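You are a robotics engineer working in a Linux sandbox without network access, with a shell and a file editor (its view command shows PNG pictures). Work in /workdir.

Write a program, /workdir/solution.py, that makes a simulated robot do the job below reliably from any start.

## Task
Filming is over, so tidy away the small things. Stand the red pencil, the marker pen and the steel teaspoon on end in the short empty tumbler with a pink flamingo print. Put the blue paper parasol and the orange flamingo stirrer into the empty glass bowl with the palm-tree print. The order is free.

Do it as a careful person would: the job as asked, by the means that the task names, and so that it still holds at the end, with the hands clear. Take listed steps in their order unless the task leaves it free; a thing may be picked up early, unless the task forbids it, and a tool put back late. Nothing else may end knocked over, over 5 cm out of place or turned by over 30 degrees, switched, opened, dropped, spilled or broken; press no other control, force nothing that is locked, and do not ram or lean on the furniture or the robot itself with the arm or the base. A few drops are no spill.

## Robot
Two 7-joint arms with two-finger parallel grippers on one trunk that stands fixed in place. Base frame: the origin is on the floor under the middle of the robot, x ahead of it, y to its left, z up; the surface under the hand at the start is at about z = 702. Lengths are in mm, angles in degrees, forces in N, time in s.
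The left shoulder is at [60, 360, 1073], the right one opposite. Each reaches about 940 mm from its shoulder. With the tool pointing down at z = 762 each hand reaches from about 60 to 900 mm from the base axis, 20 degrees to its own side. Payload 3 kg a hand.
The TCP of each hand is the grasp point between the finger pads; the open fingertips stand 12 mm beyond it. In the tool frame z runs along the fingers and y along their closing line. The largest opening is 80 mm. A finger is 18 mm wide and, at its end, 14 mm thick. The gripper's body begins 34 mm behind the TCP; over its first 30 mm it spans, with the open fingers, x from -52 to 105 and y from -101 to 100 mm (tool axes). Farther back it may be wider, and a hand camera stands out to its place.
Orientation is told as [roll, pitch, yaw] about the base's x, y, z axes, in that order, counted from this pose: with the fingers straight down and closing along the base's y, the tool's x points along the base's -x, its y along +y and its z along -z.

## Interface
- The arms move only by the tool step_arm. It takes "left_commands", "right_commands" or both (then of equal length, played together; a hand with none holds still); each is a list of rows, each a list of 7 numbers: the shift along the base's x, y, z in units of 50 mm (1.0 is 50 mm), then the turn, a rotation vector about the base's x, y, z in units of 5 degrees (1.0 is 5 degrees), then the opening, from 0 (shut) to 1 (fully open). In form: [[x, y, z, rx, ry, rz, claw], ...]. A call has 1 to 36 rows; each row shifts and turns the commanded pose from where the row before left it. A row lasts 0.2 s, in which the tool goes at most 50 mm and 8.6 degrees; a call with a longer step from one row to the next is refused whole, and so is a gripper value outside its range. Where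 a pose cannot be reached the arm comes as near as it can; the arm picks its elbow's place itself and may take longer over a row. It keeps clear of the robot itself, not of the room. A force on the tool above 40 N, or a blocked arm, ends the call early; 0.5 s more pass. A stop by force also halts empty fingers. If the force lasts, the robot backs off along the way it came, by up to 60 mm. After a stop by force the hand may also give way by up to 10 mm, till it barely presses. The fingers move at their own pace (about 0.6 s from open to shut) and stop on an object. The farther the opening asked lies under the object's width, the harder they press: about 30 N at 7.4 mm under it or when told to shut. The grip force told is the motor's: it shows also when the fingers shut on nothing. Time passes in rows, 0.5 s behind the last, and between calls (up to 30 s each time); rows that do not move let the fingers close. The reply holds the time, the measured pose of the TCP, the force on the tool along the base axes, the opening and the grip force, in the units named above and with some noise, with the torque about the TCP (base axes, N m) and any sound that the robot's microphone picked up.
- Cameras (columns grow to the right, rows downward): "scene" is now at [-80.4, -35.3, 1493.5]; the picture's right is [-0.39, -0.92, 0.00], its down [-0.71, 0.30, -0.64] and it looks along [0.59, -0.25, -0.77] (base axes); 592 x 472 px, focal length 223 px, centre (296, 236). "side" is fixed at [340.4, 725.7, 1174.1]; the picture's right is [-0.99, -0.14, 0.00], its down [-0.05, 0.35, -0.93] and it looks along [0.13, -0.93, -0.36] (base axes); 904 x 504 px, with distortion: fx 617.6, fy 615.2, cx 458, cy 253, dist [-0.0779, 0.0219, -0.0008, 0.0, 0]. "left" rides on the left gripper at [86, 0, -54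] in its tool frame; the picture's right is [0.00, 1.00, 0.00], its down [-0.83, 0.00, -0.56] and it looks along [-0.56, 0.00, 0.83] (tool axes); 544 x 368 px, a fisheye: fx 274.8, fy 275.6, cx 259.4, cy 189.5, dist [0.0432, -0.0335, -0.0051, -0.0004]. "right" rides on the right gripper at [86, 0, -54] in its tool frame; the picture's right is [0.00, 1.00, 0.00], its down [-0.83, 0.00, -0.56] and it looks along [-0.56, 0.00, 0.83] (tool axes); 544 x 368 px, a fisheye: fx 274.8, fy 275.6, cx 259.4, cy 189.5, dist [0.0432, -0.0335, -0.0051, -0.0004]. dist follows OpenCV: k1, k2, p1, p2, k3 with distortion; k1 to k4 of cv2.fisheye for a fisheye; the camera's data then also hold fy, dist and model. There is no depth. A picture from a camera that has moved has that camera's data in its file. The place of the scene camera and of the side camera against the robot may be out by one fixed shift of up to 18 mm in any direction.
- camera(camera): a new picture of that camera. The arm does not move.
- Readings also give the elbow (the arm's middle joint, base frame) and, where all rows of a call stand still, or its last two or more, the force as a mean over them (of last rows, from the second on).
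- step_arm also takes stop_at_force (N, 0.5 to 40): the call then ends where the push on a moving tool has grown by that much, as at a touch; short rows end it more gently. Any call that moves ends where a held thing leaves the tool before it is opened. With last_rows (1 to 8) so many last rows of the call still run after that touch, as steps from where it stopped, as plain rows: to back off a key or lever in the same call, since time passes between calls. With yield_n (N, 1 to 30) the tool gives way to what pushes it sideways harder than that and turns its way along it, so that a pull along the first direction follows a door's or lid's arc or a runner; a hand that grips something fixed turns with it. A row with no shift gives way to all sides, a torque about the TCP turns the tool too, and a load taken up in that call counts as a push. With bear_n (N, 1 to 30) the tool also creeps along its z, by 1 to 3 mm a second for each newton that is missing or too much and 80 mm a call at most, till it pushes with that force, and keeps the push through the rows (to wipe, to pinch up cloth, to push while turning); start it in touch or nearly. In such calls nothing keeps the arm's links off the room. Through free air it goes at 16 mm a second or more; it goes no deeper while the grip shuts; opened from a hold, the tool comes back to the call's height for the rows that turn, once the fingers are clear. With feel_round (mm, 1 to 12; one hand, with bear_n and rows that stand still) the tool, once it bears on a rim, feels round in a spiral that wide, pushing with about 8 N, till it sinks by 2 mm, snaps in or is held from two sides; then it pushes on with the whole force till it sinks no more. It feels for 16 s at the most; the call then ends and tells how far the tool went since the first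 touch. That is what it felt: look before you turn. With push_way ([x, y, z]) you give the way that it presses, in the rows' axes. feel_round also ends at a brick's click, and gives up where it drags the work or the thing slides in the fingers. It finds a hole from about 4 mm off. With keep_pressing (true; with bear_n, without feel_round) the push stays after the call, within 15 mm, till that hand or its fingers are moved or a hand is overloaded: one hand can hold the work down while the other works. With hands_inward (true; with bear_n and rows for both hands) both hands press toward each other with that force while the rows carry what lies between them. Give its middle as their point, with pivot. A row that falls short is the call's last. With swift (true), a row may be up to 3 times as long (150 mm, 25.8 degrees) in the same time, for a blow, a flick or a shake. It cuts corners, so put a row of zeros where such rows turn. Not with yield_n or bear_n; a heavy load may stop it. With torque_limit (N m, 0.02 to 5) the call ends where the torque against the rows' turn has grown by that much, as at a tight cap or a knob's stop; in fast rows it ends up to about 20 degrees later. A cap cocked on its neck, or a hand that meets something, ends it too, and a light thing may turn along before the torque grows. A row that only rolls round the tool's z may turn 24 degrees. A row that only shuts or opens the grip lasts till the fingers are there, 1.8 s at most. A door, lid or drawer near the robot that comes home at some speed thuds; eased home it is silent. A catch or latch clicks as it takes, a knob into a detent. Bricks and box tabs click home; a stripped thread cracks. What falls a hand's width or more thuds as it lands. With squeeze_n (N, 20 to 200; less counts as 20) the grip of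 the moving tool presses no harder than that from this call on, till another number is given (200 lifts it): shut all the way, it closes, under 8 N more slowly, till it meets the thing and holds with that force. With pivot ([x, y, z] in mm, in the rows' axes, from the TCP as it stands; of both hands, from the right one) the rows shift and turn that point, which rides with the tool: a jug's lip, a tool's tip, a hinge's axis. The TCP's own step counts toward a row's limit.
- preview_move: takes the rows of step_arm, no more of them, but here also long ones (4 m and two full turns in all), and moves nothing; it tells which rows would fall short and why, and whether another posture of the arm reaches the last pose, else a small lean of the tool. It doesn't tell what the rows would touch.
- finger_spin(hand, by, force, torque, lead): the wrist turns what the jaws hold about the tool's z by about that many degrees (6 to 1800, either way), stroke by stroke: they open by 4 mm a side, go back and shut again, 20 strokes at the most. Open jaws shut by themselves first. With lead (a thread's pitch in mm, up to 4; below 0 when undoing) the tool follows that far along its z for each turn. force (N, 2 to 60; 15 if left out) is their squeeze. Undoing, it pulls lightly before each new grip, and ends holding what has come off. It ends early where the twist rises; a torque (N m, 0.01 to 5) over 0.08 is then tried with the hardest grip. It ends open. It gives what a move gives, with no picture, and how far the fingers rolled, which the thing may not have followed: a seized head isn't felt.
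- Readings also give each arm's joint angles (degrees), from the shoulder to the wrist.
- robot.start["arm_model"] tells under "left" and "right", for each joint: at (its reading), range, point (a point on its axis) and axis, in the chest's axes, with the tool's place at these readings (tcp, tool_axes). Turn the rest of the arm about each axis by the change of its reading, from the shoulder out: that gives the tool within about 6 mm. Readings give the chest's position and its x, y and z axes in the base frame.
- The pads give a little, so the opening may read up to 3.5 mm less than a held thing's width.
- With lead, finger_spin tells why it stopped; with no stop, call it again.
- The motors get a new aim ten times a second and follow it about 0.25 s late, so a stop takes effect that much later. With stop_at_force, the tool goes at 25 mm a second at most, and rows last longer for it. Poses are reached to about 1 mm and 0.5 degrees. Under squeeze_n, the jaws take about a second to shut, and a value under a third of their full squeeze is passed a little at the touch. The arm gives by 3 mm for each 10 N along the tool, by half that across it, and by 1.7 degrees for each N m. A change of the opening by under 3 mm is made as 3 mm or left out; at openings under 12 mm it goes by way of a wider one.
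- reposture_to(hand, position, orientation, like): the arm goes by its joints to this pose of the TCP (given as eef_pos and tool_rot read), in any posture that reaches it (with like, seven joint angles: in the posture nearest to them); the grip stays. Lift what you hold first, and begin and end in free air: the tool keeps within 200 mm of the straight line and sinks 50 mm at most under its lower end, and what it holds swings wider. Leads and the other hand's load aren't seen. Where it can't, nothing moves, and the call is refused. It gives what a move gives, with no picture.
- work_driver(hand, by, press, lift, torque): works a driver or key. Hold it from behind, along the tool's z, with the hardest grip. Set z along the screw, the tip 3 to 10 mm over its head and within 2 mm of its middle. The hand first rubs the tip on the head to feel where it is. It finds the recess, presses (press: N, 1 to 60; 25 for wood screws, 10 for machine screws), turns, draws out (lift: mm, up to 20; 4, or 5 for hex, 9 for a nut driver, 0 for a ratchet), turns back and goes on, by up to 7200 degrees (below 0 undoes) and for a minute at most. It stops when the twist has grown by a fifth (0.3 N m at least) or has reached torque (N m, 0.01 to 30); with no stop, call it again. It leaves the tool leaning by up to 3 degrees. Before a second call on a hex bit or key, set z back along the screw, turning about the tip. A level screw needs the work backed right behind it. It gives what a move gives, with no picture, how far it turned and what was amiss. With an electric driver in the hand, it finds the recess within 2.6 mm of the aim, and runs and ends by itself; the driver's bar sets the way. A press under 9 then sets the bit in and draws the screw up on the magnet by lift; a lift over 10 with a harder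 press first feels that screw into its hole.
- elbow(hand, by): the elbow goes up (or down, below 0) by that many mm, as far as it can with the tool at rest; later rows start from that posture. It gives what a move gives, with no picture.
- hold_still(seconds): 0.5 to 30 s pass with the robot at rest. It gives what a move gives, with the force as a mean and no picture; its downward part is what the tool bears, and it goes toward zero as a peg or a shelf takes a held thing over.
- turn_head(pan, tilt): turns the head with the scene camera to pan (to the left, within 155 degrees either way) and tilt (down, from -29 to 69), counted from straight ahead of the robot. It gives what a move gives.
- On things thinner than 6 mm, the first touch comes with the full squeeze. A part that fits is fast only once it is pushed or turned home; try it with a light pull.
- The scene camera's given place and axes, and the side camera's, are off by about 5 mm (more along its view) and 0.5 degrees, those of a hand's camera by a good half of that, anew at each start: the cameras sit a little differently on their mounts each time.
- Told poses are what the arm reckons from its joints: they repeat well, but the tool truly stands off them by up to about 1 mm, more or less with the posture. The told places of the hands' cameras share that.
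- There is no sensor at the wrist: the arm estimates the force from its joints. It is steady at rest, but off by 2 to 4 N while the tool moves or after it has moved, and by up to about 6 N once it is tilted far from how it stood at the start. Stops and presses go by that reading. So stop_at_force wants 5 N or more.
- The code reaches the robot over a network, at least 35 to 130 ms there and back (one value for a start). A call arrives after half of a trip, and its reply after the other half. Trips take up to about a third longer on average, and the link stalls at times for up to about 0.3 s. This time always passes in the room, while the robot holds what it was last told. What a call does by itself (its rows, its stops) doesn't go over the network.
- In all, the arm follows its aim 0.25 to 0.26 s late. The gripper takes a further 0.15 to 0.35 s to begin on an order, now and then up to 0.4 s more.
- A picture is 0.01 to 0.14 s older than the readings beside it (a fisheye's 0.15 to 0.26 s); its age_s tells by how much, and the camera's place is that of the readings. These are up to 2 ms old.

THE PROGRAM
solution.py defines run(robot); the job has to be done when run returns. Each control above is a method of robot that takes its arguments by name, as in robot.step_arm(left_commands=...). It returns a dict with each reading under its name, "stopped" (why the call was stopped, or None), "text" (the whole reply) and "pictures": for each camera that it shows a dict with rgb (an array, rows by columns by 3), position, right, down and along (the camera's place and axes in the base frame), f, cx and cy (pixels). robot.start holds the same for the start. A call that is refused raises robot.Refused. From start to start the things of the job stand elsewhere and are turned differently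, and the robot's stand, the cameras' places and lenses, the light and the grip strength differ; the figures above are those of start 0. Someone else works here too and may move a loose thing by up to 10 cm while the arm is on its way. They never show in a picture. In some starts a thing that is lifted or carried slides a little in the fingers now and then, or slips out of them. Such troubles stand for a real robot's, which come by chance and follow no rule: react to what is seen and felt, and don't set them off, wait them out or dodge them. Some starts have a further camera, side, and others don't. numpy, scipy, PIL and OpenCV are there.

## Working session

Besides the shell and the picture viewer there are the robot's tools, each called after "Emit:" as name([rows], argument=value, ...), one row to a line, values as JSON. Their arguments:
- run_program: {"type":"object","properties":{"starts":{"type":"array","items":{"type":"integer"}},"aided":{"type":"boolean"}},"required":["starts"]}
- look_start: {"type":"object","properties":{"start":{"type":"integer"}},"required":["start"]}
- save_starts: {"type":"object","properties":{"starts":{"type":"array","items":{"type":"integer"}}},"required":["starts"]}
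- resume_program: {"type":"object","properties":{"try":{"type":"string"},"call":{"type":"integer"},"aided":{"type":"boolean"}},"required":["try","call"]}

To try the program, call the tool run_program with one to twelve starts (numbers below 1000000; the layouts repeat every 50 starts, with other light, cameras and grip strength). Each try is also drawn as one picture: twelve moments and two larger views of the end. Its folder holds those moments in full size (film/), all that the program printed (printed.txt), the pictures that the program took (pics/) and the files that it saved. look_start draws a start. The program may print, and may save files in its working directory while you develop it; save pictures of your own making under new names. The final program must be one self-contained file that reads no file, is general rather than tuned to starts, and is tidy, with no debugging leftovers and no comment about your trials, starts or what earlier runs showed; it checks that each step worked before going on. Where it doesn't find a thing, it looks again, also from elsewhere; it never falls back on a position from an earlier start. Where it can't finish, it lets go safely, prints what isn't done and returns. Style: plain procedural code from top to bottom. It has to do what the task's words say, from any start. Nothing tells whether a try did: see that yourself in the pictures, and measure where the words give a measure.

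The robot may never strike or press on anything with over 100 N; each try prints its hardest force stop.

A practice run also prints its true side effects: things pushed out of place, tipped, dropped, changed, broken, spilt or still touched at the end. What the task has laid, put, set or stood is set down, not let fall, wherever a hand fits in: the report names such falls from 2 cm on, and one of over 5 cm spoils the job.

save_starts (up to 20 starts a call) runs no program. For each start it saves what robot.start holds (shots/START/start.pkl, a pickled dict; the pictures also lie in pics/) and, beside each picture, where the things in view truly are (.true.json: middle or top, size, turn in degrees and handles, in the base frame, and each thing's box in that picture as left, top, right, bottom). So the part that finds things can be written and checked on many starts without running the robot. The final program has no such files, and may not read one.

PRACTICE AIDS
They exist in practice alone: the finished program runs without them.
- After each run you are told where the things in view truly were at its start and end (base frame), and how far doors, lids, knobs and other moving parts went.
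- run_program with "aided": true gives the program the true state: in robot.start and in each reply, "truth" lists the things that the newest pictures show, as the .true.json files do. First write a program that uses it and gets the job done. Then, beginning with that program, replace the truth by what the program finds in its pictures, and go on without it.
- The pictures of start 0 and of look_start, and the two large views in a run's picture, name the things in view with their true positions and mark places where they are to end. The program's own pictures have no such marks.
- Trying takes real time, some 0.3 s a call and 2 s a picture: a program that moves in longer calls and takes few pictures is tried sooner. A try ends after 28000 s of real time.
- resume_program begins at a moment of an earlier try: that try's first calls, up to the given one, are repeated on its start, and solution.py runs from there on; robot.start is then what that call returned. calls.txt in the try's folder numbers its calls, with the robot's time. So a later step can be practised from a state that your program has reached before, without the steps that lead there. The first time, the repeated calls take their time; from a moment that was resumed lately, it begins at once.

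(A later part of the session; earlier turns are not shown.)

```bash
cd /workdir && cat src/70_know.py src/80_job.py src/90_debug.py dev/build.py dev/ld.py
```

```text
# ---------------------------------------------------------------- keeping track of the things

def survey(job):
    """Pictures of the whole table from both hands."""
    views = []
    for hand, side in zip(HANDS, (1, -1)):
        park(job, other(hand))
        job['gap'][hand] = 80
        for x, y, height, azimuth, tilt, spin in SURVEY[hand]:
            go_to(job, hand, [x, y, job['table'] + height], tool_pose(azimuth, tilt, spin))
            views.append(photograph(job, hand))
    return views


def map_vessels(job, views):
    """Finds all vessels and foliage, and among the vessels the two that the task names."""
    table = job['table']
    rims = [rim for score, rim in find_rims(views, (250, -560), (980, 380), table + np.arange(66, 125, 4), np.arange(28, 120, 2.))
            if score > 0.22]
    job['leaves'] = np.c_[(leaves := find_leaves(views, table, rims)), np.full(len(leaves), 28.)]
    job['rims'] = dict(enumerate(rims))
    for name, (radius, height, colour) in VESSELS.items():
        fits = {}
        for key, rim in job['rims'].items():
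            if abs(rim[3] - radius) < 6 and abs(rim[2] - table - height) < 10:
                printed, filled = print_and_filling(views, rim, table, colour)
                fits[key] = ramp(printed, 0.003, 0.012) - filled
        if fits and max(fits.values()) > 0.45:
            job['rims'][name] = np.r_[job['rims'].pop(max(fits, key=fits.get))[:2], table + height, radius]
            track_vessel(job, name, best_views(views, job['rims'][name][:3], 4))


def track_vessel(job, name, views):
    """Follows a vessel, and what is in it, to where the views show it; tells whether they do."""
    rim = job['rims'][name]
    found = [(score - norm(new[:2] - rim[:2]) / 2000, new)
             for score, new in find_rims(views, rim[:2] - 115, rim[:2] + 115, [rim[2]], [rim[3] - 0.5 - rim[3] / 85])[:4]
             if not any(overlap(new, rest) for key, rest in job['rims'].items() if key != name)]
    score, new = max(found, key=lambda pair: pair[0], default=(0, rim))
    moved = np.r_[new[:2] - rim[:2], 0]
    note(job, 'track', name, round(score, 2), moved.round(1), [round(f[0], 2) for f in found])
    if score < (0.15 if norm(moved) < 8 else 0.22):
        return False
    rim[:2] = new[:2]
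    for thing in job['things'].values():
        if thing['where'] == name:
            thing['foot'] = thing['foot'] + moved
    return True


def vessel_at(job, point):
    for name, rim in job['rims'].items():
        if norm(point[:2] - rim[:2]) < rim[3] and point[2] < rim[2]:
            return name
    return 'table'


def recognise(job, kind, views, low, high):
    """Finds a thing in a stretch of the table, lying or in a vessel, and keeps its pose; None if it isn't seen."""
    table = job['table']
    if kind == 'parasol':
        fits = [find_parasol(views, table, low, high)]
        fits[0]['where'] = vessel_at(job, along(fits[0], 20))
    else:
        fits = [{**find_leaning(kind, views, table, rim), 'where': name} for name, rim in job['rims'].items()
                if (name in VESSELS or name == 'glass' and kind in ('stirrer', 'straw'))
                and np.all(rim[:2] > np.array(low) - 30) and np.all(rim[:2] < np.array(high) + 30)]
        if kind != 'straw':
            fits.append({**find_lying(kind, views, table, low, high, job['rims'].values()), 'where': 'table'})
    for fit in fits:
        fit['margin'] = fit['score'] / (SURE[kind] * {'glass': 0.5, 'table': 1}.get(fit['where'], 0.75))
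    best = max(fits, key=lambda fit: fit['margin'], default=None)
    note(job, 'recognise', kind, [(f['where'], round(f['score'], 2)) for f in fits], along(best, LENGTH[kind] / 2).round(), best['axes'][:, 2].round(2))
    job['things'].pop(kind, None)
    if best and best['margin'] > 1:
        job['things'][kind] = best
    return job['things'].get(kind)


def map_glass(job, views):
    """Finds the tall glass that the parasol or the stirrer stands in, and what else stands there."""
    spot = along(job['things']['parasol'], 40)
    rims = find_rims(best_views(views, spot, 5), spot - 45, spot + 45, spot[2] + np.arange(10, 65, 3), np.arange(26, 42, 2.))
    job['rims']['glass'] = rims[0][1] if rims else np.r_[spot[:2], spot[2] + 35, 35]
    job['things']['parasol']['where'] = 'glass'
    note(job, 'glass', rims[:1])
    for kind in ('stirrer', 'straw'):
        recognise(job, kind, views, spot[:2] - 40, spot[:2] + 40)


def take_stock(job, views):
    """Finds the vessels, if need be, and every thing that isn't known."""
    if not all(name in job['rims'] for name in VESSELS):
        map_vessels(job, views)
    for name in VESSELS.keys() & job['rims'].keys():
        track_vessel(job, name, best_views(views, job['rims'][name][:3], 4))
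    for kind in GOAL:
        if kind not in job['things']:
            thing = recognise(job, kind, views, *TABLE_SEARCH)
            if kind == 'parasol' and thing and 'glass' not in job['rims'] and thing['foot'][2] > job['table'] + 30:
                map_glass(job, views)


def look_round(job, hand, spot, count, views=()):
    views = list(views)
    for _ in range(count):
        views.append(look_at(job, hand, spot, unlike=views))
    return views


def find_again(job, kind, hand, spot, views=()):
    """Looks for a thing round a spot, from more sides if need be."""
    job['things'].pop(kind, None)
    views = list(views)
    for count, reach in ((2, 130), (3, 130), (4, 230)):
        views = look_round(job, hand, spot, count - len(views), views)
        for name in VESSELS:
            if norm(job['rims'][name][:2] - spot[:2]) < 130:
                track_vessel(job, name, views)
        if recognise(job, kind, views, spot[:2] - reach, spot[:2] + reach):
            break
    return views


def check_hold(job, hand, views):
    """Measures how the thing sits in the fingers now; gives how far its lower end has strayed."""
    hold, (p, R) = job['hold'][hand], pose(job, hand)
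    swing, slide = combinations(np.arange(-45, 46, 1.5), range(-30, 31, 3))
    turns = rotation(np.outer(swing, [0, 1, 0]))
    feet, axes = turns @ (hold['foot'] - 0) + slide[:, None] * (turns @ hold['axes'][:, 2]), turns @ hold['axes']

    def allowed(feet, axes):
        foot, way = (feet - p) @ R, axes[:, :, 2] @ R
        passing = foot - way * dot(foot, way)[:, None]
        expected = hold['foot'] - hold['axes'][:, 2] * (hold['foot'] @ hold['axes'][:, 2])
        return -0.02 * (norm(passing - expected) - 4).clip(0) - 0.5 * np.abs(way[:, 1] - hold['axes'][1, 2]) - 0.002 * norm(foot - hold['foot'])

    fit = fit_pose(hold['kind'], views, p + feet @ R.T, R @ axes, np.full(3, 2), np.full(3, 2), 1, allowed)
    seen = hold_of(fit, p, R)
    ends = np.array([0, LENGTH[hold['kind']]])
    strayed = norm(along(seen, ends) - along(hold, ends)).max()
    before = likeness(hold['kind'], views, (p + R @ hold['foot'])[None], (R @ hold['axes'])[None])[0]
    note(job, 'hold', hold['kind'], 'score %.2f was %.2f' % (fit['score'], before), (along(seen, ends) - along(hold, ends)).round(1).tolist(), 'gap', job['now'][hand + '_finger_gap'])
    if fit['score'] < max(0.6 * SURE[hold['kind']], before + 0.03):
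        return 0
    hold.update(seen)
    return strayed
# ---------------------------------------------------------------- picking up and putting down

def lower(job, hand, p, R, slack):
    """Feels its way to a pose; gives how far short of it something stopped the tool."""
    short = norm(pose(job, hand)[0] - p)
    for _ in range(3):
        before = short
        follow(job, hand, [(p, R)], 3 if short < 25 else 5, stop_at_force=6)
        short = norm(pose(job, hand)[0] - p)
        if short <= slack or before - short < 4:
            break
    return short


def confirm(job, thing, hand):
    """Takes a close look at a thing just before it is gripped; gives it as it is now, or None if it isn't there."""
    kind = thing['kind']
    if thing['where'] == 'table' and kind != 'parasol':
        views = [look_at(job, hand, along(thing, LENGTH[kind] / 2), 220)]
        fit = fit_pose(kind, views, thing['foot'][None], thing['axes'][None], np.array([3, 3, 0]), np.array([0, 0, 3]))
        note(job, 'confirm', kind, round(fit['score'], 2), (along(fit, 70) - along(thing, 70)).round(1))
        if fit['score'] > max(1.2 * SURE[kind], 0.75 * thing['score']) and norm(fit['foot'] - thing['foot']) < 8:
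            thing.update(fit)
            return thing
        find_again(job, kind, hand, along(thing, LENGTH[kind] / 2), views)
        return job['things'].get(kind)
    spot = along(thing, 0.85 * LENGTH[kind])
    views = look_round(job, hand, spot, 3)
    return recognise(job, kind, views, spot[:2] - 110, spot[:2] + 110)


def pick_up(job, thing, plan):
    """Grips a thing and lifts it; tells whether it is in the hand."""
    hand, kind, p, R = plan['hand'], thing['kind'], plan['p'], plan['R']
    job['gap'][hand] = plan['gap']
    q = inverse(job['arms'][hand], (p + plan['before'])[None], R[None], plan['q'])[0][0]
    if not travel(job, hand, p + plan['before'], R, q):
        return False
    there = follow(job, hand, [(p + 0.2 * plan['before'], R)], 14)
    beyond = 3 * UP * plan['touch']
    if there and lower(job, hand, p - beyond, R, 3 + 3 * plan['touch']) < 3 + 4 * plan['touch']:
        note(job, 'at grip', (pose(job, hand)[0] - p).round(1), job['now'][hand + '_contact_force'])
        width = set_gap(job, hand, 0)
        note(job, 'grip', kind, width, 'for', plan['width'])
        if 0.3 * plan['width'] < width < plan['width'] + 5:
            job['hold'][hand] = {**plan['hold'], 'width': width}
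            del job['things'][kind]
            shift(job, hand, 0.15 * plan['after'], 6)
            if holding(job, hand):
                shift(job, hand, 0.85 * plan['after'], 16)
            return holding(job, hand)
        set_gap(job, hand, plan['gap'])
    follow(job, hand, [(p + plan['before'], R)], 14)
    return False


def let_go(job, hand, place):
    """Opens the fingers a little, draws them back and lifts the hand away."""
    set_gap(job, hand, max(14, job['hold'][hand]['width'] + 12))
    job['hold'][hand] = None
    p, R = pose(job, hand)
    follow(job, hand, [(p + place['after'], R), (p + place['after'] + 60 * UP, R)], 14)


def hover_over(job, hand, place):
    p = place['p'] + place['before']
    return travel(job, hand, p, place['R'], inverse(job['arms'][hand], p[None], place['R'][None], place['q'])[0][0])


def put_in_vessel(job, hand):
    """Brings the held thing over its vessel, checks both with the other hand's camera, and sets the thing down inside."""
    hold = job['hold'][hand]
    kind, name, views, checked = hold['kind'], GOAL[hold['kind']], [], None
    for _ in range(7):
        places = places_in_vessel(job, hand, hold, stances(job, kind))
        if not len(places['cost']):
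            break
        change = np.abs(places['q'] - checked['q']).max(1) if checked else np.zeros(len(places['cost']))
        best = np.argmin(places['cost'] + (change / 8).clip(0, 3))
        place = pick_rows(places, best)
        note(job, 'place', kind, 'cost %.1f tilt %d az %d change %d' % (place['cost'], lean_of(-place['R'][:, 2]), azimuth_of(place['R'][:, 2]), change[best]), place['q'].round())
        if not hover_over(job, hand, place):
            if not holding(job, hand):
                break
            continue
        if checked and change[best] < 12:
            follow(job, hand, [(place['p'] + place['before'] - 22 * UP, place['R'])], 12)
            short = lower(job, hand, place['p'], place['R'], 15)
            note(job, 'lowered, short', round(short, 1))
            if not holding(job, hand):
                break
            if short < 18:
                let_go(job, hand, place)
                break
            follow(job, hand, [(place['p'] + place['before'], place['R'])], 14)
        rim = job['rims'][name]
        views = [look_at(job, other(hand), rim[:3] + 45 * UP, 340, across=place['R'][:, 1])]
        track_vessel(job, name, views)
        check_hold(job, hand, views + [photograph(job, hand)])
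        checked = place
    return views


def put_on_table(job, hand, thing, p, R):
    """Lays the held thing, which was gripped at p, R, on a free spot; gives the spot."""
    places = places_on_table(job, hand, thing, p, R)
    if len(places['cost']) and hover_over(job, hand, place := pick_rows(places, 0)):
        follow(job, hand, [(place['p'] + 25 * UP, place['R'])], 16)
        lower(job, hand, place['p'], place['R'], 5)
        if holding(job, hand):
            let_go(job, hand, place)


def rake(job, plan):
    hand, p, R = plan['hand'], plan['p'], plan['R']
    job['gap'][hand] = 0
    if hover_over(job, hand, plan) and follow(job, hand, [(p + 20 * UP, R)], 14):
        if lower(job, hand, p - 2 * UP, R, 8) < 16:
            shift(job, hand, plan['after'] + 0.7 * UP, 6)
        shift(job, hand, 90 * UP)


def move_once(job, kind):
    """One attempt to bring a thing nearer to its goal; afterward the thing is looked for where it should be."""
    thing = job['things'][kind]
    plan = plan_move(job, thing) or thing['where'] == 'table' and plan_rake(job, thing)
    if not plan:
        note(job, 'no plan', kind)
        hand = nearer_hand(thing['foot'])
        park(job, other(hand))
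        find_again(job, kind, hand, along(thing, LENGTH[kind] / 2))
        return
    hand, was = plan['hand'], dict(thing)
    note(job, 'PLAN', kind, hand, plan['goal'], *['%s %.1f' % (k, plan[k]) for k in ('cost', 'total', 'z', 'tilt', 'flip', 'gap') if k in plan])
    park(job, other(hand))
    thing = confirm(job, thing, hand)
    ends = np.array([0.5, 1]) * LENGTH[kind]
    if not thing or norm(along(thing, ends) - along(was, ends)).max() > 10:
        return
    turn = rotation(np.degrees(np.cross(was['axes'][:, 2], thing['axes'][:, 2])))
    pivot = plan.get('z', LENGTH[kind] / 2)
    plan.update(p=along(thing, pivot) + turn @ (plan['p'] - along(was, pivot)), R=turn @ plan['R'], after=turn @ plan['after'])
    spot, views = along(thing, LENGTH[kind] / 2), []
    if plan['goal'] == 'nearer':
        rake(job, plan)
        spot = spot + plan['after'] / 2
    elif pick_up(job, thing, plan):
        hold = job['hold'][hand]
        if plan['goal'] != 'table':
            put_in_vessel(job, hand)
        if holding(job, hand):
            park(job, other(hand))
            job['shifts'][kind] += 1
            put_on_table(job, hand, thing, plan['p'], plan['straight'])
        p, R = pose(job, hand)
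        spot = p + R @ (along(hold, LENGTH[kind] / 2) + [0, 0, 50])
        spot[2] = job['table'] + 40
        if norm(spot[:2] - job['rims'][GOAL[kind]][:2]) < 120:
            spot = job['rims'][GOAL[kind]][:3] - 15 * UP
            views = [photograph(job, other(hand))] if len(best_views([photograph(job, other(hand))], spot, 1)) else []
    park(job, other(hand))
    views = find_again(job, kind, hand, spot, views)
    for rest in [k for k, t in job['things'].items() if k != kind and t['where'] == GOAL[kind] and len(best_views(views, t['foot'], 2)) > 1]:
        old = job['things'][rest]
        if not recognise(job, rest, views, spot[:2] - 60, spot[:2] + 60):
            job['things'][rest] = old


def is_done(job, kind):
    return kind in job['things'] and job['things'][kind]['where'] == GOAL[kind]


def tidy(job):
    views = survey(job)
    job['mount'], job['table'] = calibrate(views + [make_view(job['robot'].start['pictures'][hand], hand) for hand in HANDS])
    for _ in range(4):
        take_stock(job, views)
        if 'on_table' not in job and len(job['rims']) > 2:
            job['on_table'] = Delaunay([rim[:2] for rim in job['rims'].values()] + [along(t, 70)[:2] for t in job['things'].values()])
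        for kind in GOAL:
            for _ in range(6):
                if kind in job['things'] and not is_done(job, kind) and all(name in job['rims'] for name in VESSELS):
                    move_once(job, kind)
        if all(is_done(job, kind) for kind in GOAL):
            break
        views = survey(job)


def run(robot):
    warnings.simplefilter('ignore')
    job = {'robot': robot, 'now': robot.start, 'arms': {hand: arm_model(robot.start, hand) for hand in HANDS},
           'gap': dict.fromkeys(HANDS, 80), 'hold': dict.fromkeys(HANDS), 'mount': dict.fromkeys(HANDS, np.zeros(6)),
           'table': NOMINAL_TABLE, 'rims': {}, 'things': {}, 'leaves': [], 'shifts': dict.fromkeys(GOAL, 0)}
    tidy(job)
    for hand in HANDS:
        park(job, hand)
    left = [kind for kind in GOAL if not is_done(job, kind)]
    print('Not done: ' + ', '.join(f'the {kind} is not in the {GOAL[kind]}' for kind in left) if left else 'All put away.')
import time as _time
_T0 = _time.time()
def note(job, *words):
    print('%4.0f' % job['now']['t'] if 'now' in job else '', *words)
import glob,sys,re
final='final' in sys.argv
parts=[open(f).read().strip('\n') for f in sorted(glob.glob('/workdir/src/*.py')) if not(final and 'debug' in f)]
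s='\n\n\n'.join(parts)+'\n'
if final: s=''.join(l for l in s.splitlines(True) if 'note(job' not in l)
compile(s,'solution.py','exec');open('/workdir/solution.py','w').write(s);print(len(s.splitlines()),'lines')
import glob,pickle,sys,time,numpy as np,os
np.set_printoptions(precision=2,suppress=True,linewidth=200)
sys.path.insert(0,'/workdir/dev')
from mont import mont
for f in sorted(glob.glob('/workdir/src/*.py')): exec(compile(open(f).read(),f,'exec'))
warnings.simplefilter('ignore')
def truth_of(t):
    T={}
    for x in t:
        if x['name']=='flamingo tumbler' and x['centre'][0]>900: continue
        T[x['name']]=x
    return T
def surveys(only=None):
    for f in sorted(glob.glob('/workdir/runs/00[78]_*/survey.pkl')):
        n=int(f.split('start')[1].split('/')[0])
        if only and n not in only: continue
        v,t,s=pickle.load(open(f,'rb'))
        views=[make_view(c,h) for h,c in v]
        cf=f[:-4]+'_cal.pkl'
        if os.path.exists(cf):
            e,z=pickle.load(open(cf,'rb'))
            for w in views: mounted(w,e[w['hand']])
        else:
            t0=time.time();e,z=calibrate(views);print(n,e,z,time.time()-t0);pickle.dump((e,z),open(cf,'wb'))
        yield n,views,z,truth_of(t),s
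```

```bash
cd /workdir && ls runs runs/009_start1 && cat runs/009_start1/printed.txt | cut -c1-200 && cat dev/t_p.py
```

```text
runs:
003_start1
004_start1
004_start4
005_start1
006_start1
007_start21
007_start3
008_start0
008_start14
008_start15
008_start19
008_start26
008_start28
008_start7
008_start9
009_start1

runs/009_start1:
calls.txt
film
film.png
pics
printed.txt
solution.py
  58 track tumbler 0.41 [ 1.  -0.8  0. ] [np.float64(0.41)]
  58 track bowl 0.3 [2.8 0.9 0. ] [np.float64(0.3)]
  58 track bowl 0.3 [-1.  -1.1  0. ] [np.float64(0.3)]
  58 track tumbler 0.43 [-1.  1.  0.] [np.float64(0.43)]
  58 recognise parasol [('table', 0.76)] [869.  18. 830.] [-0.43 -0.02  0.9 ]
  58 glass [(0.1969011425971985, array([878.48266058,  19.14621051, 860.23901963,  30.        ]))]
  58 recognise stirrer [('glass', 0.4), ('table', 0.0)] [887.  30. 809.] [0.03 0.26 0.96]
  58 recognise straw [('glass', 0.92)] [890.  15. 826.] [ 0.3  -0.01  0.95]
  58 recognise teaspoon [('tumbler', 0.43), ('bowl', 0.34), ('table', 0.78)] [780.  98. 709.] [-0.99  0.12  0.  ]
  58 recognise marker [('tumbler', 0.28), ('bowl', 0.28), ('table', 0.91)] [437.  34. 711.] [0.27 0.96 0.  ]
  58 recognise pencil [('tumbler', 0.06), ('bowl', 0.04), ('table', 0.89)] [578. 119. 706.] [0.01 1.   0.  ]
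  58 PLAN parasol left bowl cost 2.3 total 4.9 z 106.5 tilt 82.0 flip -1.0 gap 16.0
 118 recognise parasol [('glass', 0.73)] [870.  19. 833.] [-0.46 -0.01  0.89]
 125 at grip [ 0.2  0.2 -0.2] [0.2, -0.1, 2.3]
 127 grip parasol 2.0 for 2.5
 130 place parasol cost 2.6 tilt 26 az -44 change 0 [49. 61. -1. 73. -3. 19.  6.]
 139 track bowl 0.41 [ 0.8 -1.   0. ] [np.float64(0.41)]
 139 hold parasol score 0.74 was 0.50 [[1.8, 0.5, 2.9], [-2.7, 0.5, 2.4]] gap 2.0
 139 place parasol cost 2.7 tilt 29 az -44 change 4 [50. 60. -2. 76. -3. 14.  7.]
 148 lowered, short 0.8
 158 track bowl 0.41 [-1.  1.  0.] [np.float64(0.41)]
 158 recognise parasol [('bowl', 0.59)] [ 629. -275.  725.] [-0.57  0.75  0.35]
 158 PLAN stirrer left bowl cost 4.5 total 6.6 z 164.5 tilt 35.0 flip 1.0 gap 40.0
 172 recognise stirrer [('glass', 0.45), ('table', 0.0)] [871.  31. 809.] [0.18 0.22 0.96]
 172 PLAN stirrer left bowl cost 3.3 total 5.4 z 164.5 tilt 35.0 flip 1.0 gap 40.0
 186 recognise stirrer [('glass', 0.52), ('table', 0.0)] [888.  42. 808.] [-0.03  0.08  1.  ]
 186 PLAN stirrer left bowl cost 4.3 total 6.3 z 164.5 tilt 35.0 flip 1.0 gap 40.0
 208 recognise stirrer [('glass', 0.42), ('table', 0.21)] [886.  29. 810.] [-0.01  0.25  0.97]
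 208 PLAN stirrer left bowl cost 4.0 total 6.0 z 164.5 tilt 35.0 flip -1.0 gap 40.0
 222 recognise stirrer [('glass', 0.5), ('table', 0.0)] [889.  40. 807.] [-0.03  0.12  0.99]
 222 PLAN stirrer left bowl cost 4.7 total 6.8 z 164.5 tilt 35.0 flip 1.0 gap 40.0
 242 recognise stirrer [('glass', 0.43), ('table', 0.0)] [886.  27. 810.] [-0.01  0.29  0.96]
 242 PLAN stirrer left bowl cost 4.0 total 6.1 z 164.5 tilt 35.0 flip -1.0 gap 40.0
 256 recognise stirrer [('glass', 0.5), ('table', 0.0)] [889.  45. 808.] [-0.05  0.04  1.  ]
 256 PLAN teaspoon right tumbler cost 1.3 total 2.1 z 126.0 tilt 25.0 flip 1.0 gap 30.0
 275 confirm teaspoon 0.96 [-0.9  0.8  0. ]
 281 right STOP stopped in row 5 (right hand): the force on the tool changed by as much as was asked; the commanded pose now l short [ 1.1 -1.  -3.5]
 281 at grip [-1.1  1.   0.5] [-2.2, -0.6, 2.4]
 283 grip teaspoon 8.1 for 9.5
 286 place teaspoon cost 0.8 tilt 43 az 119 change 0 [   9.   42.   10.   97.   41.   60. -129.]
 298 track tumbler 0.49 [ 1.  -1.1  0. ] [np.float64(0.49), np.float64(0.07), np.float64(0.08)]
 298 hold teaspoon score 0.38 was -0.08 [[0.7, 3.1, -16.0], [-4.3, 3.1, -3.7]] gap 8.1
 298 place teaspoon cost 1.5 tilt 48 az 120 change 4 [   7.   45.   11.   93.   44.   64. -132.]
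 307 right STOP stopped in row 21 (right hand): the force on the tool changed by as much as was asked; the commanded pose now  short [-0.7 -0.6 -3.2]
 307 lowered, short 3.3
 321 track tumbler 0.46 [-0.9  0.7  0. ] [np.float64(0.46), np.float64(0.08)]
 321 recognise teaspoon [('tumbler', 0.47), ('table', 0.32)] [627. -55. 779.] [0.03 0.21 0.98]
 321 PLAN marker right tumbler cost 0.9 total 2.7 z 118.0 tilt 25.0 flip 1.0 gap 38.0
 331 confirm marker 0.98 [-2.2  1.1  0. ]
 339 right STOP stopped in row 5 (right hand): the force on the tool changed by as much as was asked; the commanded pose now l short [-0.7 -1.4 -3.4]
 339 at grip [0.7 1.4 0.4] [-0.5, 0.7, 1.3]
 341 grip marker 16.1 for 18.0
 344 place marker cost 1.8 tilt 48 az 120 change 0 [   6.   45.   11.   93.   44.   65. -132.]
 355 track tumbler 0.34 [-0.8 -1.2  0. ] [np.float64(0.34), np.float64(0.07)]
 355 hold marker score 0.52 was 0.44 [[5.3, 2.1, -0.0], [4.0, 3.6, 2.8]] gap 15.8
 355 place marker cost 1.9 tilt 50 az 117 change 4 [   5.   44.   12.   95.   46.   65. -137.]
 364 lowered, short 1.6
 376 track tumbler 0.32 [0.9 0.8 0. ] [np.float64(0.32), np.float64(0.07), np.float64(0.07)]
 376 recognise marker [('tumbler', 0.7), ('table', 0.29)] [631. -82. 772.] [-0.38  0.23  0.89]
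 376 recognise teaspoon [('tumbler', 0.61), ('table', 0.38)] [629. -56. 779.] [0.08 0.32 0.95]
 376 PLAN pencil left tumbler cost 0.6 total 3.8 z 138.0 tilt 12.0 flip -1.0 gap 27.0
 398 confirm pencil 1.0 [0.8 1.8 0. ]
 408 left STOP stopped in row 5 (left hand): the force on the tool changed by as much as was asked; the commanded pose now li short [-0.3 -0.4 -3.2]
 408 at grip [0.3 0.4 0.2] [0.0, -0.9, 1.1]
 410 grip pencil 5.9 for 7.4
 412 place pencil cost 3.2 tilt 66 az 43 change 0 [ 60.  65. -15.  63. -55.  74. -69.]
 424 track tumbler 0.3 [ 1.3 -0.8  0. ] [np.float64(0.3), np.float64(0.11), np.float64(0.05), np.float64(0.04)]
 424 hold pencil score 0.16 was 0.13 [[-0.7, 0.5, 0.4], [-0.8, -0.2, 0.1]] gap 5.5
 424 place pencil cost 3.2 tilt 66 az 43 change 0 [ 60.  65. -15.  62. -55.  74. -69.]
 433 lowered, short 1.9
 446 track tumbler 0.2 [-1.   0.6  0. ] [np.float64(0.2)]
 446 recognise pencil [('tumbler', 0.62), ('table', 0.85)] [ 697. -106.  706.] [ 0.99 -0.11  0.  ]
 446 recognise marker [('tumbler', 0.44), ('table', 0.48)] [637. -75. 781.] [-0.38  0.22  0.9 ]
 446 recognise teaspoon [('tumbler', 0.2), ('table', 0.57)] [638. -45. 709.] [-0.44  0.9   0.  ]
 446 no plan pencil
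 468 track tumbler 0.38 [-0.6  0.7  0. ] [np.float64(0.38), np.float64(0.1), np.float64(0.06)]
 468 recognise pencil [('tumbler', 0.71), ('table', 0.74)] [667. -98. 783.] [0.54 0.   0.84]
 531 track bowl 0.3 [ 0.8 -1.   0. ] [np.float64(0.3)]
 531 track tumbler 0.33 [ 1.2 -0.9  0. ] [np.float64(0.33)]
 531 PLAN stirrer left bowl cost 4.5 total 6.6 z 164.5 tilt 35.0 flip 1.0 gap 40.0
 560 recognise stirrer [('glass', 0.39), ('table', 0.0)] [886.  26. 811.] [0.03 0.27 0.96]
 560 PLAN stirrer left bowl cost 4.4 total 6.5 z 164.5 tilt 35.0 flip 1.0 gap 40.0
 575 recognise stirrer [('glass', 0.51), ('table', 0.0)] [891.  33. 811.] [-0.02  0.14  0.99]
 582 at grip [-0.8 -0.1 -0.1] [-0.3, -0.4, -0.1]
 584 grip stirrer 17.4 for 20.0
 588 place stirrer cost 2.1 tilt 0 az -29 change 0 [  51.   59.   -0.   66.   -0.   55. -159.]
 599 track bowl 0.42 [-1.2  2.7  0. ] [np.float64(0.42)]
 599 recognise stirrer [('bowl', 0.51), ('table', 0.34)] [ 600. -261.  816.] [0.04 0.05 1.  ]
 599 recognise parasol [('bowl', 0.39)] [ 639. -271.  716.] [-0.5   0.84  0.21]
 599 PLAN teaspoon left tumbler cost 2.4 total 7.3 z 126.0 tilt 25.0 flip -1.0 gap 30.0
 609 confirm teaspoon 0.34 [-19.1  10.2   0. ]
 613 track tumbler 0.31 [-0.7  0.7  0. ] [np.float64(0.31), np.float64(0.09), np.float64(0.09), np.float64(0.08)]
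 613 recognise teaspoon [('tumbler', 0.47), ('table', 0.3)] [619. -71. 780.] [0.1  0.12 0.99]
All put away.
import sys,json;sys.path.insert(0,'dev')
from ld import *
import collections
def truth_job(s):
    T={}
    for f in glob.glob(f'/workdir/shots/{s}/pics/*.true.json'):
        d=json.load(open(f));T.update(truth_of(d if isinstance(d,list) else d['things']))
    st=pickle.load(open(f'/workdir/shots/{s}/start.pkl','rb'))
    sh=T['big palm-print bowl']['centre'][1]+206;S=np.array([0,sh,0.])
    job={'table':702.,'arms':{h:arm_model(st,h) for h in HANDS},'things':{},'shifts':collections.Counter()}
    job['rims']={'tumbler':np.r_[T['flamingo tumbler']['centre'][:2],787,35.5],'bowl':np.r_[T['medium palm-print bowl']['centre'][:2],783,85],'glass':np.array([879,20+sh,862,31]),
       1:np.array([310,-180+sh,775,72]),2:np.array([330,-340+sh,775,72]),3:np.array([470,-350+sh,787,36]),4:np.array([850,-206+sh,815,113])}
    job['leaves']=np.array([[740+120*np.cos(a),-470+sh+120*np.sin(a),z,28] for a in np.arange(0,6.3,.4) for z in (800,860)])
    for k,n,h in (('pencil','pencil',705.5),('marker','marker pen',711),('teaspoon','teaspoon',709)):
        d=-direction(T[n]['yaw']);job['things'][k]={'kind':k,'foot':np.r_[T[n]['centre'][:2],h]-d*LENGTH[k]/2,'axes':frame(d,np.cross(UP,d)),'where':'table'}
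    for k,pt,z,a,x in (('parasol',[851,17,869],93.5,[-.435,-.04,.9],[0,1,0]),('stirrer',[891,47,874],164.5,[0,.26,.96],[0,1,0]),('straw',[924,16,937],230,[.29,-.02,.96],[0,1,0])):
        job['things'][k]={'kind':k,'foot':pt+S-z*unit(a),'axes':frame(a,np.array(x,float)),'where':'glass'}
    return job
if __name__=='__main__':
  for s in map(int,sys.argv[1:]):
    job=truth_job(s)
    for k in GOAL:
        t0=time.time();pl=plan_move(job,job['things'][k])
        if pl is None: print(s,k,'NONE');job['things'].pop(k);continue
        sk=norm(rotation_vector(pl['R']@pl['straight'].T))
        print(s,k[:4],pl['hand'][0],pl['goal'][:4],'%.1f/%.1f z%d t%d f%d sk%d ro%.2f'%(pl['cost'],pl['total'],pl['z'],pl['tilt'],pl['flip'],sk,pl['R'][2,1]),pl['q'].round().astype(int),end=' ')
        if 'place' in pl:
            P=pl['place'];h=pl['hold'];th={'kind':k,'foot':P['p']+P['R']@h['foot'],'axes':P['R']@h['axes'],'where':GOAL[k]}
            print('| tilt %d az %d lean %d laz %d'%(lean_of(-P['R'][:,2]),azimuth_of(P['R'][:,2]),lean_of(th['axes'][:,2]),azimuth_of(th['axes'][:,2])),P['q'].round().astype(int),end=' ')
            if k=='parasol':
                a=azimuth_of(th['axes'][:,2]);th['axes']=frame(direction(a,70),UP)
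            job['things'][k]=th
        else: job['things'].pop(k)
        print('%.0fs'%(time.time()-t0))
```

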